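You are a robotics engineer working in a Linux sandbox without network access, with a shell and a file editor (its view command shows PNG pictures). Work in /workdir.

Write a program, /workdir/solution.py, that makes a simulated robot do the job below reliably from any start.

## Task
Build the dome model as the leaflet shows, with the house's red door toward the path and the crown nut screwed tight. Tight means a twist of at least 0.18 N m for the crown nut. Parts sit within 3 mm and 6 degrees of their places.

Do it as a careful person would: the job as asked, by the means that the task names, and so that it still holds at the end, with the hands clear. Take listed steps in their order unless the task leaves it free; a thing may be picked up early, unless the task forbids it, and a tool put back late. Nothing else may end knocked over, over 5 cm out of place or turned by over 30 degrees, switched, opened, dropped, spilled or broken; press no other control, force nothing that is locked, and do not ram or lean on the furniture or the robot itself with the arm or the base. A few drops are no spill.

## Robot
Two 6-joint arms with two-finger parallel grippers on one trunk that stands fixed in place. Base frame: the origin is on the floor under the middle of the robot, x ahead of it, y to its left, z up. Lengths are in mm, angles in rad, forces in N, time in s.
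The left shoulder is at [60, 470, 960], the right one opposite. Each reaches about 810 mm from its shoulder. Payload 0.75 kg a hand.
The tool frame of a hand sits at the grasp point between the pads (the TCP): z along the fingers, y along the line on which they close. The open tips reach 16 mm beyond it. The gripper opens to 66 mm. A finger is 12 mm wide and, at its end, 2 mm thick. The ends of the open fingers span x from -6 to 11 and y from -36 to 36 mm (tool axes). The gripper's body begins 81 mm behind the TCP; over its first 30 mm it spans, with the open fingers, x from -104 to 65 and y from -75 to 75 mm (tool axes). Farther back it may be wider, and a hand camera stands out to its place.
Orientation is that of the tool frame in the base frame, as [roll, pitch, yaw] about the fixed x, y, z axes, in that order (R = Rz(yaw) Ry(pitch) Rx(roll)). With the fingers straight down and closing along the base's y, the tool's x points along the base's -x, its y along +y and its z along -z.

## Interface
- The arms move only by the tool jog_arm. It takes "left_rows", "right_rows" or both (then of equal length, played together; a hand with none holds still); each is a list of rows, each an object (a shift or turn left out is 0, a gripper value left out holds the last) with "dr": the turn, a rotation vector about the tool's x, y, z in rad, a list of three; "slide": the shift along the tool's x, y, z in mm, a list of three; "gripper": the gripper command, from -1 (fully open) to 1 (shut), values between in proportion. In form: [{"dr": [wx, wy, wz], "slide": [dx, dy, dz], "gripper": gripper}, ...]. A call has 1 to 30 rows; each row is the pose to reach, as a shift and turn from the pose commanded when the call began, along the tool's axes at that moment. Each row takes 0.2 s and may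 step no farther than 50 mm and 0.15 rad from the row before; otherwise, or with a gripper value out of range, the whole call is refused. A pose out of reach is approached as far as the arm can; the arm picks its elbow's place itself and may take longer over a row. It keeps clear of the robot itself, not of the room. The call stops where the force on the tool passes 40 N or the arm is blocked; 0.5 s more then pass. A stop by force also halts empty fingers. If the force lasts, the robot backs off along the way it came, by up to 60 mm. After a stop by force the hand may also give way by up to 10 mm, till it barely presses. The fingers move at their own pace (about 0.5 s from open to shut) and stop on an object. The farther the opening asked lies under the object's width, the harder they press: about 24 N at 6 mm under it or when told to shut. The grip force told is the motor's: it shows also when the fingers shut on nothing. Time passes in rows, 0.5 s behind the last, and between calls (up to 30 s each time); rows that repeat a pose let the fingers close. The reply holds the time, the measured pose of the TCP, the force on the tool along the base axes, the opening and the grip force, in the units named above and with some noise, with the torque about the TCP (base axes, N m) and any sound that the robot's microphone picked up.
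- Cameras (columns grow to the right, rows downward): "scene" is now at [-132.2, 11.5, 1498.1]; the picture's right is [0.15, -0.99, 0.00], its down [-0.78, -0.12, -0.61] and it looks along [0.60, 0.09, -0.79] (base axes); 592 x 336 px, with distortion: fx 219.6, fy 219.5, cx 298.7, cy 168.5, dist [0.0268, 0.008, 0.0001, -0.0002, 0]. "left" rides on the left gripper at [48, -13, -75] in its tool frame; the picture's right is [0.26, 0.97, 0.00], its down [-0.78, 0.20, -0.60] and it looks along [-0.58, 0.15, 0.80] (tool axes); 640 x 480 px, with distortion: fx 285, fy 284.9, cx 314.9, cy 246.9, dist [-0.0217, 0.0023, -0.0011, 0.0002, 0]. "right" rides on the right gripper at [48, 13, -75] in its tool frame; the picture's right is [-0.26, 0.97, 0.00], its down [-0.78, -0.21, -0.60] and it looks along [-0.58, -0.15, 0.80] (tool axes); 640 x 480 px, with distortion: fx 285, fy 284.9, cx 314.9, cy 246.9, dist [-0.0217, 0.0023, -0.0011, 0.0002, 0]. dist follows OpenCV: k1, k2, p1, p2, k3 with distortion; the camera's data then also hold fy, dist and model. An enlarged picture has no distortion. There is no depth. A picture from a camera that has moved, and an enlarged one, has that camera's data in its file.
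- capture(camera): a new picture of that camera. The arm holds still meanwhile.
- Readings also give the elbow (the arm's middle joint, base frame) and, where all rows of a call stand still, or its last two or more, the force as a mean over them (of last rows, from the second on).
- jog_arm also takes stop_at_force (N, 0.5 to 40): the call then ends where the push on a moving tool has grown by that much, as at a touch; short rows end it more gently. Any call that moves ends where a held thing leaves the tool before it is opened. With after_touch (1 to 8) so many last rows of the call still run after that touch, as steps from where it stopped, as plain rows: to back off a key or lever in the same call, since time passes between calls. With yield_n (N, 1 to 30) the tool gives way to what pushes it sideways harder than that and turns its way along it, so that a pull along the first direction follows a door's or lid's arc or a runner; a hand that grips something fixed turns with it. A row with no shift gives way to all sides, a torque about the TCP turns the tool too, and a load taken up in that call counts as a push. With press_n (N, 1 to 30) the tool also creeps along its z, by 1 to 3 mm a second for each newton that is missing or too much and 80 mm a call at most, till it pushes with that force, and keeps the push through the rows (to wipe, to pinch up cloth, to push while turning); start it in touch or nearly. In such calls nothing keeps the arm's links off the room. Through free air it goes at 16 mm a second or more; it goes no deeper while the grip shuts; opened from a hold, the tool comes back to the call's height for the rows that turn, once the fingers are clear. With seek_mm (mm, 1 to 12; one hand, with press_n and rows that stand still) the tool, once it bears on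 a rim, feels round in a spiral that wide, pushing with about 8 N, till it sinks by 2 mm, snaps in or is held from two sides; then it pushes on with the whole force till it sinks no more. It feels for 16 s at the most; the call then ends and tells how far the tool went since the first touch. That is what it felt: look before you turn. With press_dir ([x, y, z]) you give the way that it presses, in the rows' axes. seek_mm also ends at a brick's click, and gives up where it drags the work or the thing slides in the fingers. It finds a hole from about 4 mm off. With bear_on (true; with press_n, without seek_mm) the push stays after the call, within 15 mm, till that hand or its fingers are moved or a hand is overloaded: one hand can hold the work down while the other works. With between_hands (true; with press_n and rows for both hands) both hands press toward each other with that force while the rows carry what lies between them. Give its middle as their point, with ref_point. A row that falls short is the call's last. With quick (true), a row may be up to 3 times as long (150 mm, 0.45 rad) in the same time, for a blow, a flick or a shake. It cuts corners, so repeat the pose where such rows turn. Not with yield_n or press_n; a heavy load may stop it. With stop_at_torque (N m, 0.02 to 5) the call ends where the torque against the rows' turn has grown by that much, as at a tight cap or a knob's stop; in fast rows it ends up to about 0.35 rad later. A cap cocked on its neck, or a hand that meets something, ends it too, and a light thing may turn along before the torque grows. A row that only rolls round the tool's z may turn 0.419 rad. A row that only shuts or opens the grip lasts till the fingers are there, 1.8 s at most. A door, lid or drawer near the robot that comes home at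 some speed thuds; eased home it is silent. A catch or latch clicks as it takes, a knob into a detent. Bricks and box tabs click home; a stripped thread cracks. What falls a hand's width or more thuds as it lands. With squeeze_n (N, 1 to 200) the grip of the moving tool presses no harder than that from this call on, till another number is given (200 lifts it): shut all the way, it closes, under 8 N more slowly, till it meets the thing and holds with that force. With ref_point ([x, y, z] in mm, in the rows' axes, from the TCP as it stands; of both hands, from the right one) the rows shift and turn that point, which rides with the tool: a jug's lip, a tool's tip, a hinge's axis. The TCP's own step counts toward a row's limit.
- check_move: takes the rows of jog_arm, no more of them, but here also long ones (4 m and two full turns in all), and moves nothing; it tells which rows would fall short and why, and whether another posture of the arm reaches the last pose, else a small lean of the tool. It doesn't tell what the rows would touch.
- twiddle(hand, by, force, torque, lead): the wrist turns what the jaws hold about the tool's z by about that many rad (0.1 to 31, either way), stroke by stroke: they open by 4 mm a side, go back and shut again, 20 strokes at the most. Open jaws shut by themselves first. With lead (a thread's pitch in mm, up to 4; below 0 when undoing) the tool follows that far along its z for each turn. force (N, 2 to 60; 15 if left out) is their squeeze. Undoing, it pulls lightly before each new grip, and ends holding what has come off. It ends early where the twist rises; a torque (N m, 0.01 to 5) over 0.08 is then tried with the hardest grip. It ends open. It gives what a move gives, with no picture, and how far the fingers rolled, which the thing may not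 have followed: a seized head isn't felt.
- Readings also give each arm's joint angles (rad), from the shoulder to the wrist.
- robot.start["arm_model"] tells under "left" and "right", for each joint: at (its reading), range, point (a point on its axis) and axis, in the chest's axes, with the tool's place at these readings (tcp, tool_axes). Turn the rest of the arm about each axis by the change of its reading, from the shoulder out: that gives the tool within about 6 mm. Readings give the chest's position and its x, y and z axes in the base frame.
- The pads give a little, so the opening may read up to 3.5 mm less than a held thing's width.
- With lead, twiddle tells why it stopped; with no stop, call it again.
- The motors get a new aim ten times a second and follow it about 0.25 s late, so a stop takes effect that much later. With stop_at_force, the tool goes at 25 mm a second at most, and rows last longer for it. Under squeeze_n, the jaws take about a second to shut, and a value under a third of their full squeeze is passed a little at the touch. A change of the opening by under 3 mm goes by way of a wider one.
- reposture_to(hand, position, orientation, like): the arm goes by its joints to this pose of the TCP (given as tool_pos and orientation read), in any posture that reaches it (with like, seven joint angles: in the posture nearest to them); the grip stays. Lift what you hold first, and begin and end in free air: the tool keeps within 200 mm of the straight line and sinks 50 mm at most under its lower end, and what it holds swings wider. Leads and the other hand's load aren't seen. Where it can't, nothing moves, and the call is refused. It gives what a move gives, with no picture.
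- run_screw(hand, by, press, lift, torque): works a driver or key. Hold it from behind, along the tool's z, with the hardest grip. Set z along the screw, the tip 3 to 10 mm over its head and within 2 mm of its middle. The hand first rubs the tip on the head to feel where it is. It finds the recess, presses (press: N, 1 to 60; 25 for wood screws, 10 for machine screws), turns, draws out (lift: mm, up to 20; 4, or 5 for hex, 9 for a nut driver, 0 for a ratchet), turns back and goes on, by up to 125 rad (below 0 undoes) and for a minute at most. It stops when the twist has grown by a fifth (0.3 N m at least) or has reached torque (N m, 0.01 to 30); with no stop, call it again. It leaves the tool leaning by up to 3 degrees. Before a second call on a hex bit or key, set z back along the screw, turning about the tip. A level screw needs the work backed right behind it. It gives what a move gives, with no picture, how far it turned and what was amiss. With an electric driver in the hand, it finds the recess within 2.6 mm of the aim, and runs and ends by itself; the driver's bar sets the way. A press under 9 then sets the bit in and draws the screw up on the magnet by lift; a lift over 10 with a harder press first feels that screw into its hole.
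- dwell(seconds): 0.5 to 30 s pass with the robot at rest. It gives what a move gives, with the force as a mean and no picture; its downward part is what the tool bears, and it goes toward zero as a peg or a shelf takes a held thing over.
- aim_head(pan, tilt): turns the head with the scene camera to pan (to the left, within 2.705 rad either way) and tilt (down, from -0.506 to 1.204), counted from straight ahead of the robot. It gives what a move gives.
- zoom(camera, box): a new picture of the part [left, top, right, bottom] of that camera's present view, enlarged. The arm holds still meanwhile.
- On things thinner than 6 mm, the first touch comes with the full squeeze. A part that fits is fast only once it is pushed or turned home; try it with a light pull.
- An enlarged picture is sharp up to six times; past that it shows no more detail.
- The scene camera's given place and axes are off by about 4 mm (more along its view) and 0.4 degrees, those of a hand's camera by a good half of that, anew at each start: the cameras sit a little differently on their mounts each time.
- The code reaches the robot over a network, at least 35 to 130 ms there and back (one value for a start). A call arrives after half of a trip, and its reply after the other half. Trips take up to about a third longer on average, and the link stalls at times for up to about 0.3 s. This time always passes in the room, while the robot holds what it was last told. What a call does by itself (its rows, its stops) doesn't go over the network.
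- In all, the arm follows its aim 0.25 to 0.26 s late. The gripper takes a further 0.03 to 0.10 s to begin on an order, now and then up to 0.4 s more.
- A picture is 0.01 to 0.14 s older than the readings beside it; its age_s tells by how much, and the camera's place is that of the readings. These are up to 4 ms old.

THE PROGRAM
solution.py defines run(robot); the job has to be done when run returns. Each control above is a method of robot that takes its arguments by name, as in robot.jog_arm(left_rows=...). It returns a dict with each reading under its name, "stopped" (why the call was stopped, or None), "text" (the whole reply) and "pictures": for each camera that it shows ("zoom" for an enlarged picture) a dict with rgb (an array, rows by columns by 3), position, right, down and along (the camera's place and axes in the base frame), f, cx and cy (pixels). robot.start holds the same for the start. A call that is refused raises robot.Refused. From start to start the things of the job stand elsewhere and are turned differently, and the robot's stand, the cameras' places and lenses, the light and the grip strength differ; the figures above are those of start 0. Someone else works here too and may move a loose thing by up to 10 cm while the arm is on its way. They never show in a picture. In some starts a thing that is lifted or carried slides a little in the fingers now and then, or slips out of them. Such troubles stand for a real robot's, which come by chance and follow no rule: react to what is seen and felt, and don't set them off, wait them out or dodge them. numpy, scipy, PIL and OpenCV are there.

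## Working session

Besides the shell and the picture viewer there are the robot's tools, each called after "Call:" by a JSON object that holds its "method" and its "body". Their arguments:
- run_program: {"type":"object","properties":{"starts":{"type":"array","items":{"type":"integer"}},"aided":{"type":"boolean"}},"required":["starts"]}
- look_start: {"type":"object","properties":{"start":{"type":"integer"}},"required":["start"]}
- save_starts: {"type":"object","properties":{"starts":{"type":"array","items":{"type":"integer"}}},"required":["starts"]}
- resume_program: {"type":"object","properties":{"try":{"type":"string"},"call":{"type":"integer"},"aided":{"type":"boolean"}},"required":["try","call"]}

Start 0 reads:
clock: 0.0
left_tool_pos: [303.6, 738.9, 1041.2]
left_orientation: [-3.119, -0.021, -3.138]
left_contact_force: [0.2, 0.1, 0.3]
left_ft_torque: [0.01, 0.0, 0.0]
left_width: 66.0
left_grip_force: 0.1
left_joint angles: [-0.836, 0.033, 0.0, 1.595, 0.0, 1.545, -0.833]
left_elbow: [107.1, 521.1, 1258.0]
right_tool_pos: [329.2, -127.0, 999.6]
right_orientation: [-3.129, -0.009, -3.138]
right_contact_force: [-0.4, 0.9, -0.5]
right_ft_torque: [0.02, 0.01, 0.0]
right_width: 66.0
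right_grip_force: 0.1
right_joint angles: [0.906, 0.283, 0.0, 1.396, 0.0, 1.478, 0.901]
right_elbow: [147.0, -359.0, 1232.0]
chest position: [-0.0, -0.0, 960.0]
chest axes: [[1.0, -0.0002, 0.0], [0.0002, 1.0, 0.0], [0.0, 0.0, 1.0]]
head pan, tilt: [0.152, 0.913]
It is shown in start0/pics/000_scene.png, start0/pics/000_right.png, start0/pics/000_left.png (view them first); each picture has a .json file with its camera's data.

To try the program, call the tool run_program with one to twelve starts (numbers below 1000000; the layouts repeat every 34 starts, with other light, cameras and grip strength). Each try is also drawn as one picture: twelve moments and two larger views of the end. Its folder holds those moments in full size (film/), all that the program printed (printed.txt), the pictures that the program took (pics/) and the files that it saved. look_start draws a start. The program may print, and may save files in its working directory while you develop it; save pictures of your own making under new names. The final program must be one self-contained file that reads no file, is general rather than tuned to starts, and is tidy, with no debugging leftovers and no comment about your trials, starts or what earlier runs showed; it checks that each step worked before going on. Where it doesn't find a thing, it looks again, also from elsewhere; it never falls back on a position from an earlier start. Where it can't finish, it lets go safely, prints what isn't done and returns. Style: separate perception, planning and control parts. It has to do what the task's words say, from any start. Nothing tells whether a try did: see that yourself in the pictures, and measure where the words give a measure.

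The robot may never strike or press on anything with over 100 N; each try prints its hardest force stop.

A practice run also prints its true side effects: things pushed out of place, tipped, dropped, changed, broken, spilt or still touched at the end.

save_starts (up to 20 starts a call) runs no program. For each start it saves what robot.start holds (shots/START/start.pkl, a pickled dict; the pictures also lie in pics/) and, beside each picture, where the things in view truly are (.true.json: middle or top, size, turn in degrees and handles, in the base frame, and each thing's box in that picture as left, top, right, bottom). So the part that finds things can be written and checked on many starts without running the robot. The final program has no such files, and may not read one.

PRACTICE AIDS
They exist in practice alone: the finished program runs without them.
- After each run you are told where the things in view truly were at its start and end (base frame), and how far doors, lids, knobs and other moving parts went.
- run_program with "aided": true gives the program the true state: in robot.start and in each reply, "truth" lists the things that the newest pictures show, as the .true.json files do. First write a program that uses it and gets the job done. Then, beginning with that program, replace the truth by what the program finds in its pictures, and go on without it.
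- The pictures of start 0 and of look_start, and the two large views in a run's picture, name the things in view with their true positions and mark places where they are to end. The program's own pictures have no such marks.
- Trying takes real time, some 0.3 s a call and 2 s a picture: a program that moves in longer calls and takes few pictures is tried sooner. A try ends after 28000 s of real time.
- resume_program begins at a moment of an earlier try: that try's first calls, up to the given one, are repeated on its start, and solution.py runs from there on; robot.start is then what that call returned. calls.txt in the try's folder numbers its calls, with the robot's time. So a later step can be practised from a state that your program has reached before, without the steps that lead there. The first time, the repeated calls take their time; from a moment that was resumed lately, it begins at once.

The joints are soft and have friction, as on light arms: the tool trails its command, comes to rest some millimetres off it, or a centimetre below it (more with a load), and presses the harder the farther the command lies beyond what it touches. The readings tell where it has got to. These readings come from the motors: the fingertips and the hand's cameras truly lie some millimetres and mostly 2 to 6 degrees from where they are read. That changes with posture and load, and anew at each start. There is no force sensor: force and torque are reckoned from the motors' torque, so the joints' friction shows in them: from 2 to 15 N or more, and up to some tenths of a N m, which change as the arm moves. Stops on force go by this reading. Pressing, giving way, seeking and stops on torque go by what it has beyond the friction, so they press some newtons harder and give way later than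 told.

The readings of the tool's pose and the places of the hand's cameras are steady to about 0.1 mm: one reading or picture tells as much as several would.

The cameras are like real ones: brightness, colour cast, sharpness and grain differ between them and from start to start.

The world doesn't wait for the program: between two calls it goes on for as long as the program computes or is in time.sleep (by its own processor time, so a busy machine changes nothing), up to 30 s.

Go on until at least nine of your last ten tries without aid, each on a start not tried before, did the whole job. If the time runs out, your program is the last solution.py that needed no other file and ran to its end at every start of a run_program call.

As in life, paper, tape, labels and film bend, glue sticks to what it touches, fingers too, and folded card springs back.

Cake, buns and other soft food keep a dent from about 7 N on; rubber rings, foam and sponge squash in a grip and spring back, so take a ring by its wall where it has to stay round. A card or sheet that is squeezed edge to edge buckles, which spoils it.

```bash
cd /workdir; ls -laR . | head -60; nproc; free -g; python3 -c "import cv2, numpy, scipy; print(cv2.__version__, numpy.__version__, scipy.__version__)"
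```

```text
.:
total 16
drwxr-xr-x  4 agent agent 4096 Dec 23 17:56 .
drwxr-xr-x 22 root  root  4096 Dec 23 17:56 ..
drwxr-xr-x  2 agent agent 4096 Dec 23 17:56 pics
drwxr-xr-x  3 agent agent 4096 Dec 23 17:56 start0

./pics:
total 8
drwxr-xr-x 2 agent agent 4096 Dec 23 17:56 .
drwxr-xr-x 4 agent agent 4096 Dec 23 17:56 ..

./start0:
total 12
drwxr-xr-x 3 agent agent 4096 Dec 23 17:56 .
drwxr-xr-x 4 agent agent 4096 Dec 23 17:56 ..
drwxr-xr-x 2 agent agent 4096 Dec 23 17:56 pics

./start0/pics:
total 1016
drwxr-xr-x 2 agent agent   4096 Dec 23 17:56 .
drwxr-xr-x 3 agent agent   4096 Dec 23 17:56 ..
-rw-r--r-- 1 agent agent    276 Jan  1  1970 000_left.json
-rw-r--r-- 1 agent agent 402002 Jan  1  1970 000_left.png
-rw-r--r-- 1 agent agent    277 Jan  1  1970 000_right.json
-rw-r--r-- 1 agent agent 367290 Jan  1  1970 000_right.png
-rw-r--r-- 1 agent agent    272 Jan  1  1970 000_scene.json
-rw-r--r-- 1 agent agent 244623 Jan  1  1970 000_scene.png
2
               total        used        free      shared  buff/cache   available
Mem:               3           0           3           0           0           3
Swap:              0           0           0
4.12.0 2.3.5 1.16.1
```

View /workdir/start0/pics/000_scene.png

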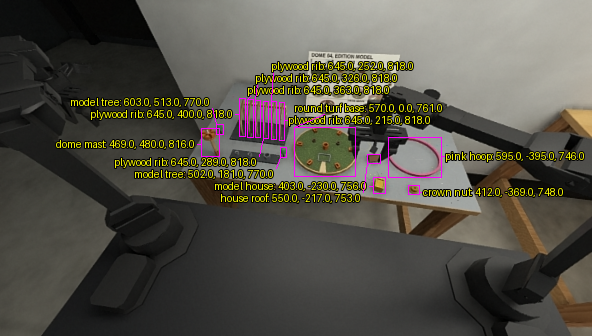

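View /workdir/start0/pics/000_right.png

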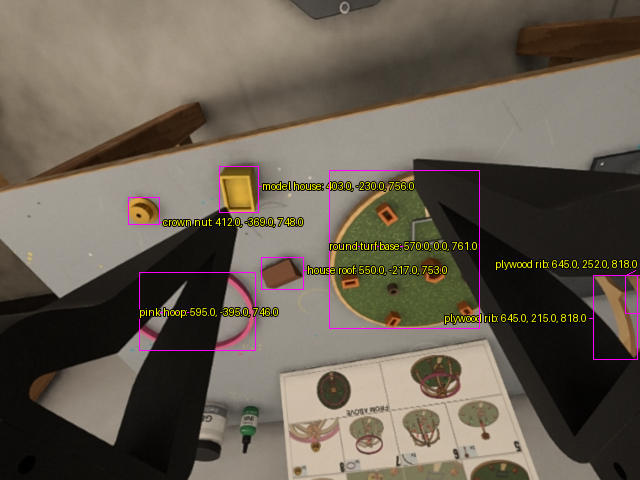

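View /workdir/start0/pics/000_left.png

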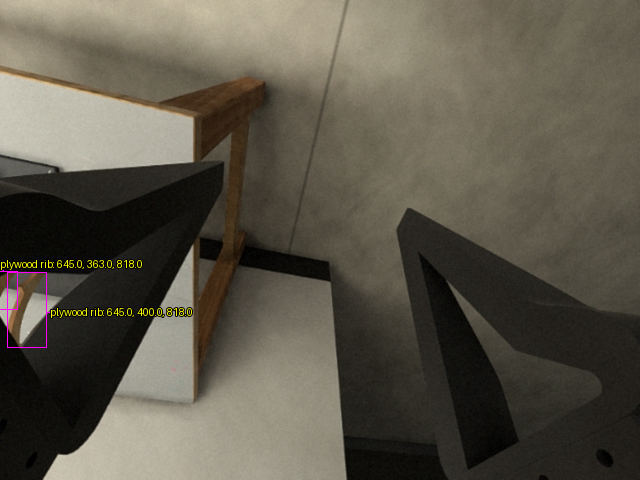

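Call:
{"method": "save_starts", "body": {"starts": [0,1,2,3,4,5,6,7,8,9,10,11,12,13,14,15,16,17,18,19]}}

```text
shots/0: start.pkl, pics/000_scene.true.json, pics/000_right.true.json, pics/000_left.true.json
shots/1: start.pkl, pics/000_scene.true.json, pics/000_right.true.json, pics/000_left.true.json
shots/2: start.pkl, pics/000_scene.true.json, pics/000_right.true.json, pics/000_left.true.json
shots/3: start.pkl, pics/000_scene.true.json, pics/000_right.true.json, pics/000_left.true.json
shots/4: start.pkl, pics/000_scene.true.json, pics/000_right.true.json, pics/000_left.true.json
shots/5: start.pkl, pics/000_scene.true.json, pics/000_right.true.json, pics/000_left.true.json
shots/6: start.pkl, pics/000_scene.true.json, pics/000_right.true.json, pics/000_left.true.json
shots/7: start.pkl, pics/000_scene.true.json, pics/000_right.true.json, pics/000_left.true.json
shots/8: start.pkl, pics/000_scene.true.json, pics/000_right.true.json, pics/000_left.true.json
shots/9: start.pkl, pics/000_scene.true.json, pics/000_right.true.json, pics/000_left.true.json
shots/10: start.pkl, pics/000_scene.true.json, pics/000_right.true.json, pics/000_left.true.json
shots/11: start.pkl, pics/000_scene.true.json, pics/000_right.true.json, pics/000_left.true.json
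shots/12: start.pkl, pics/000_scene.true.json, pics/000_right.true.json, pics/000_left.true.json
shots/13: start.pkl, pics/000_scene.true.json, pics/000_right.true.json, pics/000_left.true.json
shots/14: start.pkl, pics/000_scene.true.json, pics/000_right.true.json, pics/000_left.true.json
shots/15: start.pkl, pics/000_scene.true.json, pics/000_right.true.json, pics/000_left.true.json
shots/16: start.pkl, pics/000_scene.true.json, pics/000_right.true.json, pics/000_left.true.json
shots/17: start.pkl, pics/000_scene.true.json, pics/000_right.true.json, pics/000_left.true.json
shots/18: start.pkl, pics/000_scene.true.json, pics/000_right.true.json, pics/000_left.true.json
shots/19: start.pkl, pics/000_scene.true.json, pics/000_right.true.json, pics/000_left.true.json
```

```bash
cd /workdir; cat start0/pics/*.json; ls shots shots/0 shots/0/pics; cat shots/0/pics/*scene*.true.json
```

```text
{"position": [256.6, 727.8, 1118.0], "right": [-0.2575, 0.9661, -0.0168], "down": [0.7871, 0.2198, 0.5762], "along": [0.5605, 0.1352, -0.8171], "f": 285.0, "cx": 314.9, "cy": 246.9, "fy": 284.9, "dist": [-0.0217, 0.0023, -0.0011, 0.0002, 0], "model": "radial", "age_s": 0.039}{"position": [281.7, -113.4, 1075.4], "right": [0.2536, 0.9672, -0.0136], "down": [0.781, -0.1964, 0.5928], "along": [0.5707, -0.1609, -0.8051], "f": 285.0, "cx": 314.9, "cy": 246.9, "fy": 284.9, "dist": [-0.0217, 0.0023, -0.0011, 0.0002, 0], "model": "radial", "age_s": 0.021}{"position": [-132.2, 11.5, 1498.1], "right": [0.1509, -0.9886, 0.0], "down": [-0.7819, -0.1193, -0.6119], "along": [0.6049, 0.0923, -0.791], "f": 219.6, "cx": 298.7, "cy": 168.5, "fy": 219.5, "dist": [0.0268, 0.008, 0.0001, -0.0002, 0], "model": "radial", "age_s": 0.043}shots:
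0
1
10
11
12
13
14
15
16
17
18
19
2
3
4
5
6
7
8
9

shots/0:
pics
start.pkl

shots/0/pics:
000_left.json
000_left.png
000_left.true.json
000_right.json
000_right.png
000_right.true.json
000_scene.json
000_scene.png
000_scene.true.json
{"time_s": 0.0, "things": [{"name": "plywood rib", "centre": [645.0, 400.0, 818.0], "size": [114.0, 6.0, 138.0], "yaw": 180.0, "tilt": 0, "foot_top_z": [749.0, 887.0], "box": [239, 98, 245, 136]}, {"name": "plywood rib", "centre": [645.0, 363.0, 818.0], "size": [114.0, 6.0, 138.0], "yaw": 180.0, "tilt": 0, "foot_top_z": [749.0, 887.0], "box": [247, 99, 253, 137]}, {"name": "plywood rib", "centre": [645.0, 326.0, 818.0], "size": [114.0, 6.0, 138.0], "yaw": 180.0, "tilt": 0, "foot_top_z": [749.0, 887.0], "box": [255, 100, 260, 137]}, {"name": "plywood rib", "centre": [645.0, 289.0, 818.0], "size": [114.0, 6.0, 138.0], "yaw": 180.0, "tilt": 0, "foot_top_z": [749.0, 887.0], "box": [263, 101, 268, 138]}, {"name": "plywood rib", "centre": [645.0, 252.0, 818.0], "size": [114.0, 6.0, 138.0], "yaw": 180.0, "tilt": 0, "foot_top_z": [749.0, 887.0], "box": [271, 101, 276, 139]}, {"name": "plywood rib", "centre": [645.0, 215.0, 818.0], "size": [114.0, 6.0, 138.0], "yaw": 180.0, "tilt": 0, "foot_top_z": [749.0, 887.0], "box": [279, 102, 284, 140]}, {"name": "model tree", "centre": [502.0, 181.0, 770.0], "size": [26.0, 26.0, 61.0], "yaw": -121.0, "tilt": 0, "foot_top_z": [740.0, 801.0], "box": [280, 147, 286, 157]}, {"name": "model tree", "centre": [603.0, 513.0, 770.0], "size": [26.0, 26.0, 61.0], "yaw": 85.0, "tilt": 0, "foot_top_z": [740.0, 801.0], "box": [216, 124, 223, 134]}, {"name": "dome mast", "centre": [469.0, 480.0, 816.0], "size": [54.0, 54.0, 151.0], "yaw": 108.0, "tilt": 0, "foot_top_z": [740.0, 891.0], "box": [201, 128, 219, 156]}, {"name":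 "model house", "centre": [403.0, -230.0, 756.0], "size": [46.0, 34.0, 32.0], "yaw": -11.0, "tilt": 0, "foot_top_z": [740.0, 772.0], "box": [373, 177, 385, 193]}, {"name": "house roof", "centre": [550.0, -217.0, 753.0], "size": [50.0, 40.0, 26.0], "yaw": -73.0, "tilt": 0, "foot_top_z": [740.0, 766.0], "box": [367, 154, 380, 163]}, {"name": "pink hoop", "centre": [595.0, -395.0, 746.0], "size": [224.0, 224.0, 12.0], "yaw": -1.0, "tilt": 0, "foot_top_z": [740.0, 752.0], "box": [388, 137, 441, 177]}, {"name": "crown nut", "centre": [412.0, -369.0, 748.0], "size": [38.0, 38.0, 16.0], "yaw": 69.0, "tilt": 0, "foot_top_z": [740.0, 756.0], "box": [408, 185, 419, 194]}, {"name": "round turf base", "centre": [570.0, 0.0, 761.0], "size": [290.0, 290.0, 42.0], "yaw": -90.0, "tilt": 0, "foot_top_z": [740.0, 782.0], "box": [294, 127, 355, 176]}]}
```

```bash
cd /workdir; python3 - <<'E'
import pickle, json, numpy as np
s=pickle.load(open('shots/0/start.pkl','rb'))
for k,v in s.items():
    if k=='pictures':
        for c,p in v.items():
            print(c,{kk:(vv if kk!='rgb' else vv.shape) for kk,vv in p.items()})
    else: print(k,':',v)
for i in range(20):
    t=json.load(open(f'shots/{i}/pics/000_scene.true.json'))
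    print('---',i)
    for th in t['things']:
        print('  ',th['name'],th['centre'],th['size'],th['yaw'],th['tilt'],th['foot_top_z']) if not (th['name']=='plywood rib') else print('  rib',th['centre'],th['yaw'],end='')
E
```

```text
stopped : None
text : clock: 0.0
left_tool_pos: [303.6, 738.9, 1041.2]
left_orientation: [-3.119, -0.021, -3.138]
left_contact_force: [0.2, 0.1, 0.3]
left_ft_torque: [0.01, 0.0, 0.0]
left_width: 66.0
left_grip_force: 0.1
left_joint angles: [-0.836, 0.033, 0.0, 1.595, 0.0, 1.545, -0.833]
left_elbow: [107.1, 521.1, 1258.0]
right_tool_pos: [329.2, -127.0, 999.6]
right_orientation: [-3.129, -0.009, -3.138]
right_contact_force: [-0.4, 0.9, -0.5]
right_ft_torque: [0.02, 0.01, 0.0]
right_width: 66.0
right_grip_force: 0.1
right_joint angles: [0.906, 0.283, 0.0, 1.396, 0.0, 1.478, 0.901]
right_elbow: [147.0, -359.0, 1232.0]
chest position: [-0.0, -0.0, 960.0]
chest axes: [[1.0, -0.0002, 0.0], [0.0002, 1.0, 0.0], [0.0, 0.0, 1.0]]
head pan, tilt: [0.152, 0.913]
clock : 0.0
left_tool_pos : [303.6, 738.9, 1041.2]
left_orientation : [-3.119, -0.021, -3.138]
left_contact_force : [0.2, 0.1, 0.3]
left_ft_torque : [0.01, 0.0, 0.0]
left_width : 66.0
left_grip_force : 0.1
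left_joint angles : [-0.836, 0.033, 0.0, 1.595, 0.0, 1.545, -0.833]
left_elbow : [107.1, 521.1, 1258.0]
right_tool_pos : [329.2, -127.0, 999.6]
right_orientation : [-3.129, -0.009, -3.138]
right_contact_force : [-0.4, 0.9, -0.5]
right_ft_torque : [0.02, 0.01, 0.0]
right_width : 66.0
right_grip_force : 0.1
right_joint angles : [0.906, 0.283, 0.0, 1.396, 0.0, 1.478, 0.901]
right_elbow : [147.0, -359.0, 1232.0]
chest position : [-0.0, -0.0, 960.0]
chest axes : [[1.0, -0.0002, 0.0], [0.0002, 1.0, 0.0], [0.0, 0.0, 1.0]]
head pan, tilt : [0.152, 0.913]
scene {'position': array([-132.2,   11.5, 1498.1]), 'right': array([ 0.1509, -0.9886,  0.    ]), 'down': array([-0.7819, -0.1193, -0.6119]), 'along': array([ 0.6049,  0.0923, -0.791 ]), 'f': 219.6, 'cx': 298.7, 'cy': 168.5, 'fy': 219.5, 'dist': array([ 0.0268,  0.008 ,  0.0001, -0.0002,  0.    ]), 'model': 'radial', 'age_s': 0.043, 'rgb': (336, 592, 3)}
right {'position': array([ 281.7, -113.4, 1075.4]), 'right': array([ 0.2536,  0.9672, -0.0136]), 'down': array([ 0.781 , -0.1964,  0.5928]), 'along': array([ 0.5707, -0.1609, -0.8051]), 'f': 285.0, 'cx': 314.9, 'cy': 246.9, 'fy': 284.9, 'dist': array([-0.0217,  0.0023, -0.0011,  0.0002,  0.    ]), 'model': 'radial', 'age_s': 0.021, 'rgb': (480, 640, 3)}
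left {'position': array([ 256.6,  727.8, 1118. ]), 'right': array([-0.2575,  0.9661, -0.0168]), 'down': array([0.7871, 0.2198, 0.5762]), 'along': array([ 0.5605,  0.1352, -0.8171]), 'f': 285.0, 'cx': 314.9, 'cy': 246.9, 'fy': 284.9, 'dist': array([-0.0217,  0.0023, -0.0011,  0.0002,  0.    ]), 'model': 'radial', 'age_s': 0.039, 'rgb': (480, 640, 3)}
arm_model : {'left': {'at': [-0.83531, 0.03229, 0.0, 1.59523, -0.00035, 1.54514, -0.83287], 'range': [[-3.05433, 3.05433], [-1.81514, 1.22173], [0.0, 0.0], [0.03491, 3.10669], [-3.05433, 3.05433], [-1.8326, 2.19911], [-3.05433, 3.05433]], 'point': [[60.0, 470.0, -48.0], [60.0, 470.0, 0.0], [60.0, 470.0, 0.0], [106.4, 521.3, 297.9], [240.4, 669.4, 286.6], [307.4, 743.4, 280.9], [305.2, 741.0, 176.2]], 'axis': [[0.0, 0.0, -1.0], [-0.7415, 0.6709, 0.0], [0.0, 0.0, 0.0], [-0.7415, 0.6709, 0.0], [-0.6698, -0.7403, 0.0567], [-0.7415, 0.6709, 0.0004], [0.0211, 0.0227, 0.9995]], 'slides': [False, False, False, False, False, False, False], 'tcp': [303.2, 738.9, 81.3], 'tool_axes': [[-0.9998, -0.003, 0.0204], [-0.0035, 0.9997, -0.0227], [-0.0203, -0.0227, -0.9995]]}, 'right': {'at': [0.90583, 0.28239, 0.0, 1.39557, -0.00035, 1.47882, 0.90076], 'range': [[-3.05433, 3.05433], [-1.81514, 1.22173], [0.0, 0.0], [0.03491, 3.10669], [-3.05433, 3.05433], [-1.8326, 2.19911], [-3.05433, 3.05433]], 'point': [[60.0, -470.0, -48.1], [60.0, -470.0, 0.0], [60.0, -470.0, 0.0], [146.9, -359.2, 271.5], [269.6, -202.7, 250.1], [330.9, -124.5, 239.4], [330.0, -125.8, 134.7]], 'axis': [[0.0, 0.0, 1.0], [-0.7869, 0.617, 0.0], [0.0, 0.0, 0.0], [-0.7869, 0.617, 0.0], [0.6135, 0.7824, -0.107], [-0.787, 0.617, -0.0004], [-0.0091, -0.0122, -0.9999]], 'slides': [False, False, False, False, False, False, False], 'tcp': [329.2, -126.9, 39.7], 'tool_axes': [[-1.0, -0.0042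, 0.0084], [-0.0043, 0.9999, -0.0122], [-0.0083, -0.0122, -0.9999]]}}
--- 0
  rib [645.0, 400.0, 818.0] 180.0  rib [645.0, 363.0, 818.0] 180.0  rib [645.0, 326.0, 818.0] 180.0  rib [645.0, 289.0, 818.0] 180.0  rib [645.0, 252.0, 818.0] 180.0  rib [645.0, 215.0, 818.0] 180.0   model tree [502.0, 181.0, 770.0] [26.0, 26.0, 61.0] -121.0 0 [740.0, 801.0]
   model tree [603.0, 513.0, 770.0] [26.0, 26.0, 61.0] 85.0 0 [740.0, 801.0]
   dome mast [469.0, 480.0, 816.0] [54.0, 54.0, 151.0] 108.0 0 [740.0, 891.0]
   model house [403.0, -230.0, 756.0] [46.0, 34.0, 32.0] -11.0 0 [740.0, 772.0]
   house roof [550.0, -217.0, 753.0] [50.0, 40.0, 26.0] -73.0 0 [740.0, 766.0]
   pink hoop [595.0, -395.0, 746.0] [224.0, 224.0, 12.0] -1.0 0 [740.0, 752.0]
   crown nut [412.0, -369.0, 748.0] [38.0, 38.0, 16.0] 69.0 0 [740.0, 756.0]
   round turf base [570.0, 0.0, 761.0] [290.0, 290.0, 42.0] -90.0 0 [740.0, 782.0]
--- 1
  rib [645.0, 400.0, 818.0] -180.0  rib [645.0, 363.0, 818.0] -180.0  rib [645.0, 326.0, 818.0] -180.0  rib [645.0, 289.0, 818.0] -180.0  rib [645.0, 252.0, 818.0] -180.0  rib [645.0, 215.0, 818.0] -180.0   model tree [391.0, 259.0, 770.0] [26.0, 26.0, 61.0] -31.0 0 [740.0, 801.0]
   model tree [535.0, 518.0, 770.0] [26.0, 26.0, 61.0] 168.0 0 [740.0, 801.0]
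   dome mast [517.0, 233.0, 816.0] [54.0, 54.0, 151.0] -49.0 0 [740.0, 891.0]
   model house [495.0, -509.0, 756.0] [46.0, 34.0, 32.0] 96.0 0 [740.0, 772.0]
   house roof [406.0, -518.0, 753.0] [50.0, 40.0, 26.0] 58.0 0 [740.0, 766.0]
   pink hoop [602.0, -295.0, 746.0] [224.0, 224.0, 12.0] -7.0 0 [740.0, 752.0]
   crown nut [409.0, -329.0, 748.0] [38.0, 38.0, 16.0] 42.0 0 [740.0, 756.0]
   round turf base [570.0, 0.0, 761.0] [290.0, 290.0, 42.0] -90.0 0 [740.0, 782.0]
--- 2
  rib [545.0, 500.0, 818.0] -180.0  rib [545.0, 463.0, 818.0] -180.0  rib [545.0, 426.0, 818.0] -180.0  rib [545.0, 389.0, 818.0] -180.0  rib [545.0, 352.0, 818.0] -180.0  rib [545.0, 315.0, 818.0] -180.0   model tree [283.0, 246.0, 770.0] [26.0, 26.0, 61.0] 31.0 0 [740.0, 801.0]
   model tree [429.0, 395.0, 770.0] [26.0, 26.0, 61.0] -177.0 0 [740.0, 801.0]
   dome mast [319.0, 463.0, 816.0] [54.0, 54.0, 151.0] 158.0 0 [740.0, 891.0]
   model house [295.0, -238.0, 756.0] [46.0, 34.0, 32.0] -138.0 0 [740.0, 772.0]
   house roof [363.0, -99.0, 753.0] [50.0, 40.0, 26.0] 18.0 0 [740.0, 766.0]
   pink hoop [530.0, -322.0, 746.0] [224.0, 224.0, 12.0] 123.0 0 [740.0, 752.0]
   crown nut [310.0, -322.0, 748.0] [38.0, 38.0, 16.0] 171.0 0 [740.0, 756.0]
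   round turf base [470.0, 100.0, 761.0] [290.0, 290.0, 42.0] -90.0 0 [740.0, 782.0]
--- 3
  rib [645.0, 400.0, 818.0] -180.0  rib [645.0, 363.0, 818.0] -180.0  rib [645.0, 326.0, 818.0] -180.0  rib [645.0, 289.0, 818.0] -180.0  rib [645.0, 252.0, 818.0] -180.0  rib [645.0, 215.0, 818.0] -180.0   model tree [545.0, 293.0, 770.0] [26.0, 26.0, 61.0] 172.0 0 [740.0, 801.0]
   model tree [549.0, 194.0, 770.0] [26.0, 26.0, 61.0] -164.0 0 [740.0, 801.0]
   dome mast [636.0, 521.0, 816.0] [54.0, 54.0, 151.0] 146.0 0 [740.0, 891.0]
   model house [486.0, -495.0, 756.0] [46.0, 34.0, 32.0] 4.0 0 [740.0, 772.0]
   house roof [414.0, -268.0, 753.0] [50.0, 40.0, 26.0] 119.0 0 [740.0, 766.0]
   pink hoop [588.0, -303.0, 746.0] [224.0, 224.0, 12.0] -90.0 0 [740.0, 752.0]
   crown nut [416.0, -402.0, 748.0] [38.0, 38.0, 16.0] -17.0 0 [740.0, 756.0]
   round turf base [570.0, 0.0, 761.0] [290.0, 290.0, 42.0] -90.0 0 [740.0, 782.0]
--- 4
  rib [595.0, 400.0, 818.0] -180.0  rib [595.0, 363.0, 818.0] -180.0  rib [595.0, 326.0, 818.0] -180.0  rib [595.0, 289.0, 818.0] -180.0  rib [595.0, 252.0, 818.0] -180.0  rib [595.0, 215.0, 818.0] -180.0   model tree [340.0, 159.0, 770.0] [26.0, 26.0, 61.0] 7.0 0 [740.0, 801.0]
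   model tree [339.0, 276.0, 770.0] [26.0, 26.0, 61.0] -22.0 0 [740.0, 801.0]
   dome mast [477.0, 198.0, 816.0] [54.0, 54.0, 151.0] -114.0 0 [740.0, 891.0]
   model house [334.0, -3.0, 756.0] [46.0, 34.0, 32.0] 93.0 0 [740.0, 772.0]
   house roof [397.0, -245.0, 753.0] [50.0, 40.0, 26.0] 163.0 0 [740.0, 766.0]
   pink hoop [576.0, -272.0, 746.0] [224.0, 224.0, 12.0] 91.0 0 [740.0, 752.0]
   crown nut [432.0, -486.0, 748.0] [38.0, 38.0, 16.0] -178.0 0 [740.0, 756.0]
   round turf base [520.0, 0.0, 761.0] [290.0, 290.0, 42.0] -90.0 0 [740.0, 782.0]
--- 5
  rib [595.0, 400.0, 818.0] 180.0  rib [595.0, 363.0, 818.0] 180.0  rib [595.0, 326.0, 818.0] 180.0  rib [595.0, 289.0, 818.0] 180.0  rib [595.0, 252.0, 818.0] 180.0  rib [595.0, 215.0, 818.0] 180.0   model tree [572.0, 441.0, 779.0] [26.0, 26.0, 61.0] 168.0 0 [749.0, 810.0]
   model tree [332.0, 101.0, 770.0] [26.0, 26.0, 61.0] 92.0 0 [740.0, 801.0]
   dome mast [411.0, 485.0, 816.0] [54.0, 54.0, 151.0] 35.0 0 [740.0, 891.0]
   model house [433.0, -502.0, 756.0] [46.0, 34.0, 32.0] -29.0 0 [740.0, 772.0]
   house roof [332.0, -267.0, 753.0] [50.0, 40.0, 26.0] 162.0 0 [740.0, 766.0]
   pink hoop [509.0, -297.0, 746.0] [224.0, 224.0, 12.0] -95.0 0 [740.0, 752.0]
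   crown nut [536.0, -473.0, 748.0] [38.0, 38.0, 16.0] 107.0 0 [740.0, 756.0]
   round turf base [520.0, 0.0, 761.0] [290.0, 290.0, 42.0] -90.0 0 [740.0, 782.0]
--- 6
  rib [595.0, 400.0, 818.0] 180.0  rib [595.0, 363.0, 818.0] 180.0  rib [595.0, 326.0, 818.0] 180.0  rib [595.0, 289.0, 818.0] 180.0  rib [595.0, 252.0, 818.0] 180.0  rib [595.0, 215.0, 818.0] 180.0   model tree [338.0, 407.0, 770.0] [26.0, 26.0, 61.0] 168.0 0 [740.0, 801.0]
   model tree [485.0, 425.0, 770.0] [26.0, 26.0, 61.0] -177.0 0 [740.0, 801.0]
   dome mast [360.0, 285.0, 816.0] [54.0, 54.0, 151.0] -54.0 0 [740.0, 891.0]
   model house [626.0, -207.0, 756.0] [46.0, 34.0, 32.0] -109.0 0 [740.0, 772.0]
   house roof [374.0, -434.0, 753.0] [50.0, 40.0, 26.0] -179.0 0 [740.0, 766.0]
   pink hoop [603.0, -416.0, 746.0] [224.0, 224.0, 12.0] 103.0 0 [740.0, 752.0]
   crown nut [419.0, -345.0, 748.0] [38.0, 38.0, 16.0] 178.0 0 [740.0, 756.0]
   round turf base [520.0, 0.0, 761.0] [290.0, 290.0, 42.0] -90.0 0 [740.0, 782.0]
--- 7
  rib [645.0, 400.0, 818.0] 180.0  rib [645.0, 363.0, 818.0] 180.0  rib [645.0, 326.0, 818.0] 180.0  rib [645.0, 289.0, 818.0] 180.0  rib [645.0, 252.0, 818.0] 180.0  rib [645.0, 215.0, 818.0] 180.0   model tree [478.0, 498.0, 770.0] [26.0, 26.0, 61.0] -71.0 0 [740.0, 801.0]
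   model tree [639.0, 446.0, 779.0] [26.0, 26.0, 61.0] -174.0 0 [749.0, 810.0]
   dome mast [412.0, 332.0, 816.0] [54.0, 54.0, 151.0] 57.0 0 [740.0, 891.0]
   model house [424.0, -233.0, 756.0] [46.0, 34.0, 32.0] -49.0 0 [740.0, 772.0]
   house roof [529.0, -529.0, 753.0] [50.0, 40.0, 26.0] -139.0 0 [740.0, 766.0]
   pink hoop [643.0, -333.0, 746.0] [224.0, 224.0, 12.0] -82.0 0 [740.0, 752.0]
   crown nut [426.0, -390.0, 748.0] [38.0, 38.0, 16.0] 75.0 0 [740.0, 756.0]
   round turf base [570.0, 0.0, 761.0] [290.0, 290.0, 42.0] -90.0 0 [740.0, 782.0]
--- 8
  rib [495.0, 500.0, 818.0] 180.0  rib [495.0, 463.0, 818.0] 180.0  rib [495.0, 426.0, 818.0] 180.0  rib [495.0, 389.0, 818.0] 180.0  rib [495.0, 352.0, 818.0] 180.0  rib [495.0, 315.0, 818.0] 180.0   model tree [403.0, 308.0, 770.0] [26.0, 26.0, 61.0] -65.0 0 [740.0, 801.0]
   model tree [311.0, 322.0, 779.0] [26.0, 26.0, 61.0] -115.0 0 [749.0, 810.0]
   dome mast [353.0, 566.0, 816.0] [54.0, 54.0, 151.0] 150.0 0 [740.0, 891.0]
   model house [359.0, -291.0, 756.0] [46.0, 34.0, 32.0] 33.0 0 [740.0, 772.0]
   house roof [333.0, -127.0, 753.0] [50.0, 40.0, 26.0] 17.0 0 [740.0, 766.0]
   pink hoop [555.0, -284.0, 746.0] [224.0, 224.0, 12.0] 77.0 0 [740.0, 752.0]
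   crown nut [525.0, -104.0, 748.0] [38.0, 38.0, 16.0] 13.0 0 [740.0, 756.0]
   round turf base [420.0, 100.0, 761.0] [290.0, 290.0, 42.0] -90.0 0 [740.0, 782.0]
   leaflet [744.0, 128.0, 873.0] [420.0, 193.0, 265.0] -83.0 0 [740.0, 1005.0]
--- 9
  rib [595.0, 350.0, 818.0] 180.0  rib [595.0, 313.0, 818.0] 180.0  rib [595.0, 276.0, 818.0] 180.0  rib [595.0, 239.0, 818.0] 180.0  rib [595.0, 202.0, 818.0] 180.0  rib [595.0, 165.0, 818.0] 180.0   model tree [346.0, 279.0, 770.0] [26.0, 26.0, 61.0] 123.0 0 [740.0, 801.0]
   model tree [337.0, 43.0, 770.0] [26.0, 26.0, 61.0] -68.0 0 [740.0, 801.0]
   dome mast [402.0, 433.0, 816.0] [54.0, 54.0, 151.0] -100.0 0 [740.0, 891.0]
   model house [376.0, -569.0, 756.0] [46.0, 34.0, 32.0] -15.0 0 [740.0, 772.0]
   house roof [367.0, -427.0, 753.0] [50.0, 40.0, 26.0] -74.0 0 [740.0, 766.0]
   pink hoop [582.0, -397.0, 746.0] [224.0, 224.0, 12.0] 101.0 0 [740.0, 752.0]
   crown nut [373.0, -315.0, 748.0] [38.0, 38.0, 16.0] -39.0 0 [740.0, 756.0]
   round turf base [520.0, -50.0, 761.0] [290.0, 290.0, 42.0] -90.0 0 [740.0, 782.0]
--- 10
  rib [495.0, 450.0, 818.0] 180.0  rib [495.0, 413.0, 818.0] 180.0  rib [495.0, 376.0, 818.0] 180.0  rib [495.0, 339.0, 818.0] 180.0  rib [495.0, 302.0, 818.0] 180.0  rib [495.0, 265.0, 818.0] 180.0   model tree [269.0, 292.0, 770.0] [26.0, 26.0, 61.0] -17.0 0 [740.0, 801.0]
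   model tree [275.0, 567.0, 770.0] [26.0, 26.0, 61.0] -24.0 0 [740.0, 801.0]
   dome mast [383.0, 518.0, 816.0] [54.0, 54.0, 151.0] 121.0 0 [740.0, 891.0]
   model house [261.0, -177.0, 756.0] [46.0, 34.0, 32.0] 58.0 0 [740.0, 772.0]
   house roof [386.0, -446.0, 753.0] [50.0, 40.0, 26.0] -54.0 0 [740.0, 766.0]
   pink hoop [468.0, -249.0, 746.0] [224.0, 224.0, 12.0] -180.0 0 [740.0, 752.0]
   crown nut [512.0, -422.0, 748.0] [38.0, 38.0, 16.0] 54.0 0 [740.0, 756.0]
   round turf base [420.0, 50.0, 761.0] [290.0, 290.0, 42.0] -90.0 0 [740.0, 782.0]
   leaflet [698.0, 148.0, 873.0] [420.0, 193.0, 265.0] -86.0 0 [740.0, 1005.0]
--- 11
  rib [645.0, 400.0, 818.0] -180.0  rib [645.0, 363.0, 818.0] -180.0  rib [645.0, 326.0, 818.0] -180.0  rib [645.0, 289.0, 818.0] -180.0  rib [645.0, 252.0, 818.0] -180.0  rib [645.0, 215.0, 818.0] -180.0   model tree [420.0, 312.0, 770.0] [26.0, 26.0, 61.0] -5.0 0 [740.0, 801.0]
   model tree [391.0, 62.0, 770.0] [26.0, 26.0, 61.0] -46.0 0 [740.0, 801.0]
   dome mast [471.0, 509.0, 816.0] [54.0, 54.0, 151.0] 4.0 0 [740.0, 891.0]
   model house [487.0, -338.0, 756.0] [46.0, 34.0, 32.0] -85.0 0 [740.0, 772.0]
   house roof [448.0, -426.0, 753.0] [50.0, 40.0, 26.0] 26.0 0 [740.0, 766.0]
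   pink hoop [653.0, -285.0, 746.0] [224.0, 224.0, 12.0] -95.0 0 [740.0, 752.0]
   crown nut [463.0, -216.0, 748.0] [38.0, 38.0, 16.0] -82.0 0 [740.0, 756.0]
   round turf base [570.0, 0.0, 761.0] [290.0, 290.0, 42.0] -90.0 0 [740.0, 782.0]
--- 12
  rib [545.0, 450.0, 818.0] 180.0  rib [545.0, 413.0, 818.0] 180.0  rib [545.0, 376.0, 818.0] 180.0  rib [545.0, 339.0, 818.0] 180.0  rib [545.0, 302.0, 818.0] 180.0  rib [545.0, 265.0, 818.0] 180.0   model tree [281.0, 32.0, 770.0] [26.0, 26.0, 61.0] -131.0 0 [740.0, 801.0]
   model tree [300.0, 270.0, 770.0] [26.0, 26.0, 61.0] -85.0 0 [740.0, 801.0]
   dome mast [370.0, 271.0, 825.0] [54.0, 54.0, 151.0] 39.0 0 [749.0, 900.0]
   model house [312.0, -249.0, 756.0] [46.0, 34.0, 32.0] -169.0 0 [740.0, 772.0]
   house roof [316.0, -442.0, 753.0] [50.0, 40.0, 26.0] 114.0 0 [740.0, 766.0]
   pink hoop [580.0, -323.0, 746.0] [224.0, 224.0, 12.0] -172.0 0 [740.0, 752.0]
   crown nut [397.0, -145.0, 748.0] [38.0, 38.0, 16.0] -78.0 0 [740.0, 756.0]
   round turf base [470.0, 50.0, 761.0] [290.0, 290.0, 42.0] -90.0 0 [740.0, 782.0]
--- 13
  rib [545.0, 400.0, 818.0] 180.0  rib [545.0, 363.0, 818.0] 180.0  rib [545.0, 326.0, 818.0] 180.0  rib [545.0, 289.0, 818.0] 180.0  rib [545.0, 252.0, 818.0] 180.0  rib [545.0, 215.0, 818.0] 180.0   model tree [290.0, 287.0, 770.0] [26.0, 26.0, 61.0] -145.0 0 [740.0, 801.0]
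   model tree [419.0, 458.0, 770.0] [26.0, 26.0, 61.0] 156.0 0 [740.0, 801.0]
   dome mast [340.0, 213.0, 816.0] [54.0, 54.0, 151.0] 137.0 0 [740.0, 891.0]
   model house [289.0, -279.0, 756.0] [46.0, 34.0, 32.0] 82.0 0 [740.0, 772.0]
   house roof [282.0, -126.0, 753.0] [50.0, 40.0, 26.0] -92.0 0 [740.0, 766.0]
   pink hoop [482.0, -320.0, 746.0] [224.0, 224.0, 12.0] 87.0 0 [740.0, 752.0]
   crown nut [347.0, -480.0, 748.0] [38.0, 38.0, 16.0] 78.0 0 [740.0, 756.0]
   round turf base [470.0, 0.0, 761.0] [290.0, 290.0, 42.0] -90.0 0 [740.0, 782.0]
--- 14
  rib [595.0, 450.0, 818.0] 180.0  rib [595.0, 413.0, 818.0] 180.0  rib [595.0, 376.0, 818.0] 180.0  rib [595.0, 339.0, 818.0] 180.0  rib [595.0, 302.0, 818.0] 180.0  rib [595.0, 265.0, 818.0] 180.0   model tree [408.0, 562.0, 770.0] [26.0, 26.0, 61.0] 139.0 0 [740.0, 801.0]
   model tree [582.0, 554.0, 770.0] [26.0, 26.0, 61.0] 63.0 0 [740.0, 801.0]
   dome mast [342.0, 356.0, 816.0] [54.0, 54.0, 151.0] 175.0 0 [740.0, 891.0]
   model house [347.0, -194.0, 756.0] [46.0, 34.0, 32.0] 80.0 0 [740.0, 772.0]
   house roof [465.0, -430.0, 753.0] [50.0, 40.0, 26.0] 27.0 0 [740.0, 766.0]
   pink hoop [541.0, -246.0, 746.0] [224.0, 224.0, 12.0] -89.0 0 [740.0, 752.0]
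   crown nut [333.0, -325.0, 748.0] [38.0, 38.0, 16.0] 143.0 0 [740.0, 756.0]
   round turf base [520.0, 50.0, 761.0] [290.0, 290.0, 42.0] -90.0 0 [740.0, 782.0]
--- 15
  rib [595.0, 350.0, 818.0] 180.0  rib [595.0, 313.0, 818.0] 180.0  rib [595.0, 276.0, 818.0] 180.0  rib [595.0, 239.0, 818.0] 180.0  rib [595.0, 202.0, 818.0] 180.0  rib [595.0, 165.0, 818.0] 180.0   model tree [476.0, 252.0, 770.0] [26.0, 26.0, 61.0] -122.0 0 [740.0, 801.0]
   model tree [356.0, 271.0, 770.0] [26.0, 26.0, 61.0] -57.0 0 [740.0, 801.0]
   dome mast [393.0, 158.0, 816.0] [54.0, 54.0, 151.0] -39.0 0 [740.0, 891.0]
   model house [346.0, -523.0, 756.0] [46.0, 34.0, 32.0] -110.0 0 [740.0, 772.0]
   house roof [464.0, -328.0, 753.0] [50.0, 40.0, 26.0] -8.0 0 [740.0, 766.0]
   pink hoop [626.0, -385.0, 746.0] [224.0, 224.0, 12.0] -86.0 0 [740.0, 752.0]
   crown nut [352.0, -321.0, 748.0] [38.0, 38.0, 16.0] -125.0 0 [740.0, 756.0]
   round turf base [520.0, -50.0, 761.0] [290.0, 290.0, 42.0] -90.0 0 [740.0, 782.0]
--- 16
  rib [545.0, 450.0, 818.0] 180.0  rib [545.0, 413.0, 818.0] 180.0  rib [545.0, 376.0, 818.0] 180.0  rib [545.0, 339.0, 818.0] 180.0  rib [545.0, 302.0, 818.0] 180.0  rib [545.0, 265.0, 818.0] 180.0   model tree [295.0, 395.0, 770.0] [26.0, 26.0, 61.0] -179.0 0 [740.0, 801.0]
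   model tree [480.0, 497.0, 779.0] [26.0, 26.0, 61.0] -121.0 0 [749.0, 810.0]
   dome mast [402.0, 387.0, 825.0] [54.0, 54.0, 151.0] 25.0 0 [749.0, 900.0]
   model house [329.0, -137.0, 756.0] [46.0, 34.0, 32.0] -28.0 0 [740.0, 772.0]
   house roof [345.0, -303.0, 753.0] [50.0, 40.0, 26.0] -176.0 0 [740.0, 766.0]
   pink hoop [542.0, -348.0, 746.0] [224.0, 224.0, 12.0] 99.0 0 [740.0, 752.0]
   crown nut [346.0, -469.0, 748.0] [38.0, 38.0, 16.0] 163.0 0 [740.0, 756.0]
   round turf base [470.0, 50.0, 761.0] [290.0, 290.0, 42.0] -90.0 0 [740.0, 782.0]
--- 17
  rib [595.0, 350.0, 818.0] 180.0  rib [595.0, 313.0, 818.0] 180.0  rib [595.0, 276.0, 818.0] 180.0  rib [595.0, 239.0, 818.0] 180.0  rib [595.0, 202.0, 818.0] 180.0  rib [595.0, 165.0, 818.0] 180.0   model tree [364.0, 399.0, 770.0] [26.0, 26.0, 61.0] 180.0 0 [740.0, 801.0]
   model tree [453.0, 313.0, 779.0] [26.0, 26.0, 61.0] 28.0 0 [749.0, 810.0]
   dome mast [379.0, 145.0, 816.0] [54.0, 54.0, 151.0] -69.0 0 [740.0, 891.0]
   model house [409.0, -249.0, 756.0] [46.0, 34.0, 32.0] 86.0 0 [740.0, 772.0]
   house roof [395.0, -333.0, 753.0] [50.0, 40.0, 26.0] -96.0 0 [740.0, 766.0]
   pink hoop [643.0, -434.0, 746.0] [224.0, 224.0, 12.0] -72.0 0 [740.0, 752.0]
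   crown nut [404.0, -402.0, 748.0] [38.0, 38.0, 16.0] 59.0 0 [740.0, 756.0]
   round turf base [520.0, -50.0, 761.0] [290.0, 290.0, 42.0] -90.0 0 [740.0, 782.0]
--- 18
  rib [545.0, 350.0, 818.0] -180.0  rib [545.0, 313.0, 818.0] -180.0  rib [545.0, 276.0, 818.0] -180.0  rib [545.0, 239.0, 818.0] -180.0  rib [545.0, 202.0, 818.0] -180.0  rib [545.0, 165.0, 818.0] -180.0   model tree [446.0, 315.0, 770.0] [26.0, 26.0, 61.0] 41.0 0 [740.0, 801.0]
   model tree [437.0, 135.0, 770.0] [26.0, 26.0, 61.0] 160.0 0 [740.0, 801.0]
   dome mast [515.0, 432.0, 816.0] [54.0, 54.0, 151.0] 85.0 0 [740.0, 891.0]
   model house [359.0, -234.0, 756.0] [46.0, 34.0, 32.0] 86.0 0 [740.0, 772.0]
   house roof [280.0, -132.0, 753.0] [50.0, 40.0, 26.0] -6.0 0 [740.0, 766.0]
   pink hoop [549.0, -417.0, 746.0] [224.0, 224.0, 12.0] -79.0 0 [740.0, 752.0]
   crown nut [338.0, -441.0, 748.0] [38.0, 38.0, 16.0] 114.0 0 [740.0, 756.0]
   round turf base [470.0, -50.0, 761.0] [290.0, 290.0, 42.0] -90.0 0 [740.0, 782.0]
--- 19
  rib [545.0, 300.0, 818.0] 180.0  rib [545.0, 263.0, 818.0] 180.0  rib [545.0, 226.0, 818.0] 180.0  rib [545.0, 189.0, 818.0] 180.0  rib [545.0, 152.0, 818.0] 180.0  rib [545.0, 115.0, 818.0] 180.0   model tree [539.0, 339.0, 779.0] [26.0, 26.0, 61.0] 91.0 0 [749.0, 810.0]
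   model tree [324.0, 389.0, 770.0] [26.0, 26.0, 61.0] -128.0 0 [740.0, 801.0]
   dome mast [414.0, 396.0, 816.0] [54.0, 54.0, 151.0] 71.0 0 [740.0, 891.0]
   model house [320.0, -434.0, 756.0] [46.0, 34.0, 32.0] 29.0 0 [740.0, 772.0]
   house roof [335.0, -533.0, 753.0] [50.0, 40.0, 26.0] -172.0 0 [740.0, 766.0]
   pink hoop [535.0, -437.0, 746.0] [224.0, 224.0, 12.0] -111.0 0 [740.0, 752.0]
   crown nut [324.0, -348.0, 748.0] [38.0, 38.0, 16.0] -127.0 0 [740.0, 756.0]
   round turf base [470.0, -100.0, 761.0] [290.0, 290.0, 42.0] -90.0 0 [740.0, 782.0]
```

Call:
{"method": "look_start", "body": {"start": 1}}

```text
clock: 0.0
left_tool_pos: [317.1, 726.5, 1063.1]
left_orientation: [-3.121, -0.019, -3.139]
left_contact_force: [0.2, -1.0, 1.3]
left_ft_torque: [-0.04, -0.01, 0.02]
left_width: 66.1
left_grip_force: 0.0
left_joint angles: [-0.785, 0.031, 0.0, 1.524, 0.0, 1.616, -0.784]
left_elbow: [108.9, 519.0, 1258.0]
right_tool_pos: [336.9, -102.3, 1009.3]
right_orientation: [-3.129, -0.008, -3.138]
right_contact_force: [0.5, 0.2, 0.1]
right_ft_torque: [0.0, -0.01, -0.01]
right_width: 66.1
right_grip_force: 0.0
right_joint angles: [0.925, 0.368, 0.0, 1.234, 0.002, 1.555, 0.92]
right_elbow: [159.0, -338.9, 1218.0]
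chest position: [-0.2, 0.1, 959.9]
chest axes: [[1.0, 0.0, 0.0], [0.0, 1.0, 0.0], [0.0, 0.0, 1.0]]
head pan, tilt: [-0.068, 0.909]
pictures: runs/002_start1/pics/000_scene.png, runs/002_start1/pics/000_right.png, runs/002_start1/pics/000_left.png
```

```bash
cd /workdir; cat > solution.py <<'E'
import numpy as np
def run(robot):
    r=robot.zoom(camera="scene", box=[300,45,410,125])
    print({k:(v if k!='rgb' else v.shape) for k,v in r['pictures']['zoom'].items()})
    robot.zoom(camera="scene", box=[280,115,380,185])
    robot.zoom(camera="scene", box=[195,90,295,170])
    robot.zoom(camera="scene", box=[355,130,455,200])
    robot.zoom(camera="right", box=[270,330,550,480])
    robot.zoom(camera="right", box=[320,160,500,330])
    robot.zoom(camera="right", box=[110,150,310,300])
    r=robot.capture(camera="right")
    print(r.keys()); print(r['text'])
E
```

```text
(no output)
```

Call:
{"method": "run_program", "body": {"starts": [0]}}

```text
start 0: the program ran to its end; ended at 1 s after 8 calls; force stops 0; side effects: none; picture: runs/003_start0/film.png
truly, at the start (base frame, mm): plywood rib middle [645.0, 400.0, 818.0], turned 180.0 degrees; plywood rib middle [645.0, 363.0, 818.0], turned 180.0 degrees; plywood rib middle [645.0, 326.0, 818.0], turned 180.0 degrees; plywood rib middle [645.0, 289.0, 818.0], turned 180.0 degrees; plywood rib middle [645.0, 252.0, 818.0], turned 180.0 degrees; plywood rib middle [645.0, 215.0, 818.0], turned 180.0 degrees; model tree middle [502.0, 181.0, 770.0], turned -121.0 degrees; model tree middle [603.0, 513.0, 770.0], turned 85.0 degrees; dome mast middle [469.0, 480.0, 816.0], turned 108.0 degrees; model house middle [403.0, -230.0, 756.0], turned -11.0 degrees; house roof middle [550.0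, -217.0, 753.0], turned -73.0 degrees; pink hoop middle [595.0, -395.0, 746.0], turned -1.0 degrees; crown nut middle [412.0, -369.0, 748.0], turned 69.0 degrees; round turf base middle [570.0, 0.0, 761.0], turned -90.0 degrees
truly, at the end (base frame, mm): plywood rib middle [645.0, 400.0, 818.0], turned 180.0 degrees; plywood rib middle [645.0, 363.0, 818.0], turned 180.0 degrees; plywood rib middle [645.0, 326.0, 818.0], turned 180.0 degrees; plywood rib middle [645.0, 289.0, 818.0], turned 180.0 degrees; plywood rib middle [645.0, 252.0, 818.0], turned 180.0 degrees; plywood rib middle [645.0, 215.0, 818.0], turned 180.0 degrees; model tree middle [502.0, 181.0, 770.0], turned -121.0 degrees; model tree middle [603.0, 513.0, 770.0], turned 85.0 degrees; dome mast middle [469.0, 480.0, 816.0], turned 108.0 degrees; model house middle [403.0, -230.0, 756.0], turned -11.0 degrees; house roof middle [550.0, -217.0, 753.0], turned -73.0 degrees; pink hoop middle [595.0, -395.0, 746.0], turned -1.0 degrees; crown nut middle [412.0, -369.0, 748.0], turned 69.0 degrees; round turf base middle [570.0, 0.0, 761.0], turned -90.0 degrees
{'position': array([-132.2,   11.5, 1498.1]), 'right': array([ 0.151 , -0.9885,  0.    ]), 'down': array([-0.7819, -0.1195, -0.6119]), 'along': array([ 0.6048,  0.0924, -0.791 ]), 'f': 926.8, 'cx': 60.2, 'cy': 516.6, 'age_s': 0.027, 'rgb': (335, 592, 3)}
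dict_keys(['stopped', 'text', 'taken', 'pictures'])
taken
```

```bash
cd /workdir; ls -R runs/003_start0; cat runs/003_start0/calls.txt; cat runs/003_start0/pics/*zoom*.json | head -c 2500
```

```text
runs/003_start0:
calls.txt
film
film.png
pics
printed.txt
solution.py

runs/003_start0/film:
00_0s.png
01_0s.png
02_0s.png
03_0s.png
04_0s.png
05_0s.png
06_1s.png
07_1s.png
08_1s.png
09_1s.png
10_1s.png
11_1s.png

runs/003_start0/pics:
000_left.json
000_left.png
000_right.json
000_right.png
000_scene.json
000_scene.png
001_zoom.json
001_zoom.png
002_zoom.json
002_zoom.png
003_zoom.json
003_zoom.png
004_zoom.json
004_zoom.png
005_zoom.json
005_zoom.png
006_zoom.json
006_zoom.png
007_zoom.json
007_zoom.png
008_right.json
008_right.png
1 0.1 s zoom
2 0.1 s zoom
3 0.2 s zoom
4 0.2 s zoom
5 0.3 s zoom
6 0.4 s zoom
7 0.5 s zoom
8 0.5 s capture
{"position": [-132.2, 11.5, 1498.1], "right": [0.151, -0.9885, 0.0], "down": [-0.7819, -0.1195, -0.6119], "along": [0.6048, 0.0924, -0.791], "f": 926.8, "cx": 60.2, "cy": 516.6, "age_s": 0.027}{"position": [-132.2, 11.5, 1498.1], "right": [0.1511, -0.9885, 0.0], "down": [-0.7819, -0.1195, -0.6119], "along": [0.6048, 0.0924, -0.791], "f": 1050.5, "cx": 146.9, "cy": 255.5, "age_s": 0.03}{"position": [-132.2, 11.5, 1498.1], "right": [0.1511, -0.9885, 0.0], "down": [-0.7819, -0.1195, -0.6119], "along": [0.6048, 0.0924, -0.791], "f": 921.2, "cx": 519.8, "cy": 328.2, "age_s": 0.024}{"position": [-132.2, 11.5, 1498.1], "right": [0.1511, -0.9885, 0.0], "down": [-0.7819, -0.1195, -0.6119], "along": [0.6048, 0.0924, -0.791], "f": 1051.6, "cx": -207.4, "cy": 184.0, "age_s": 0.027}{"position": [281.8, -113.4, 1075.3], "right": [0.2534, 0.9673, -0.0134], "down": [0.7809, -0.1964, 0.5929], "along": [0.5709, -0.1606, -0.8051], "f": 634.7, "cx": 101.6, "cy":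 -88.3, "age_s": 0.032}{"position": [281.8, -113.3, 1075.3], "right": [0.2534, 0.9673, -0.0131], "down": [0.7809, -0.1965, 0.593], "along": [0.571, -0.1605, -0.805], "f": 796.3, "cx": 51.4, "cy": 244.6, "age_s": 0.035}{"position": [281.8, -113.3, 1075.3], "right": [0.2534, 0.9673, -0.0131], "down": [0.7808, -0.1965, 0.593], "along": [0.5711, -0.1604, -0.805], "f": 900.4, "cx": 655.5, "cy": 309.5, "age_s": 0.039}
```

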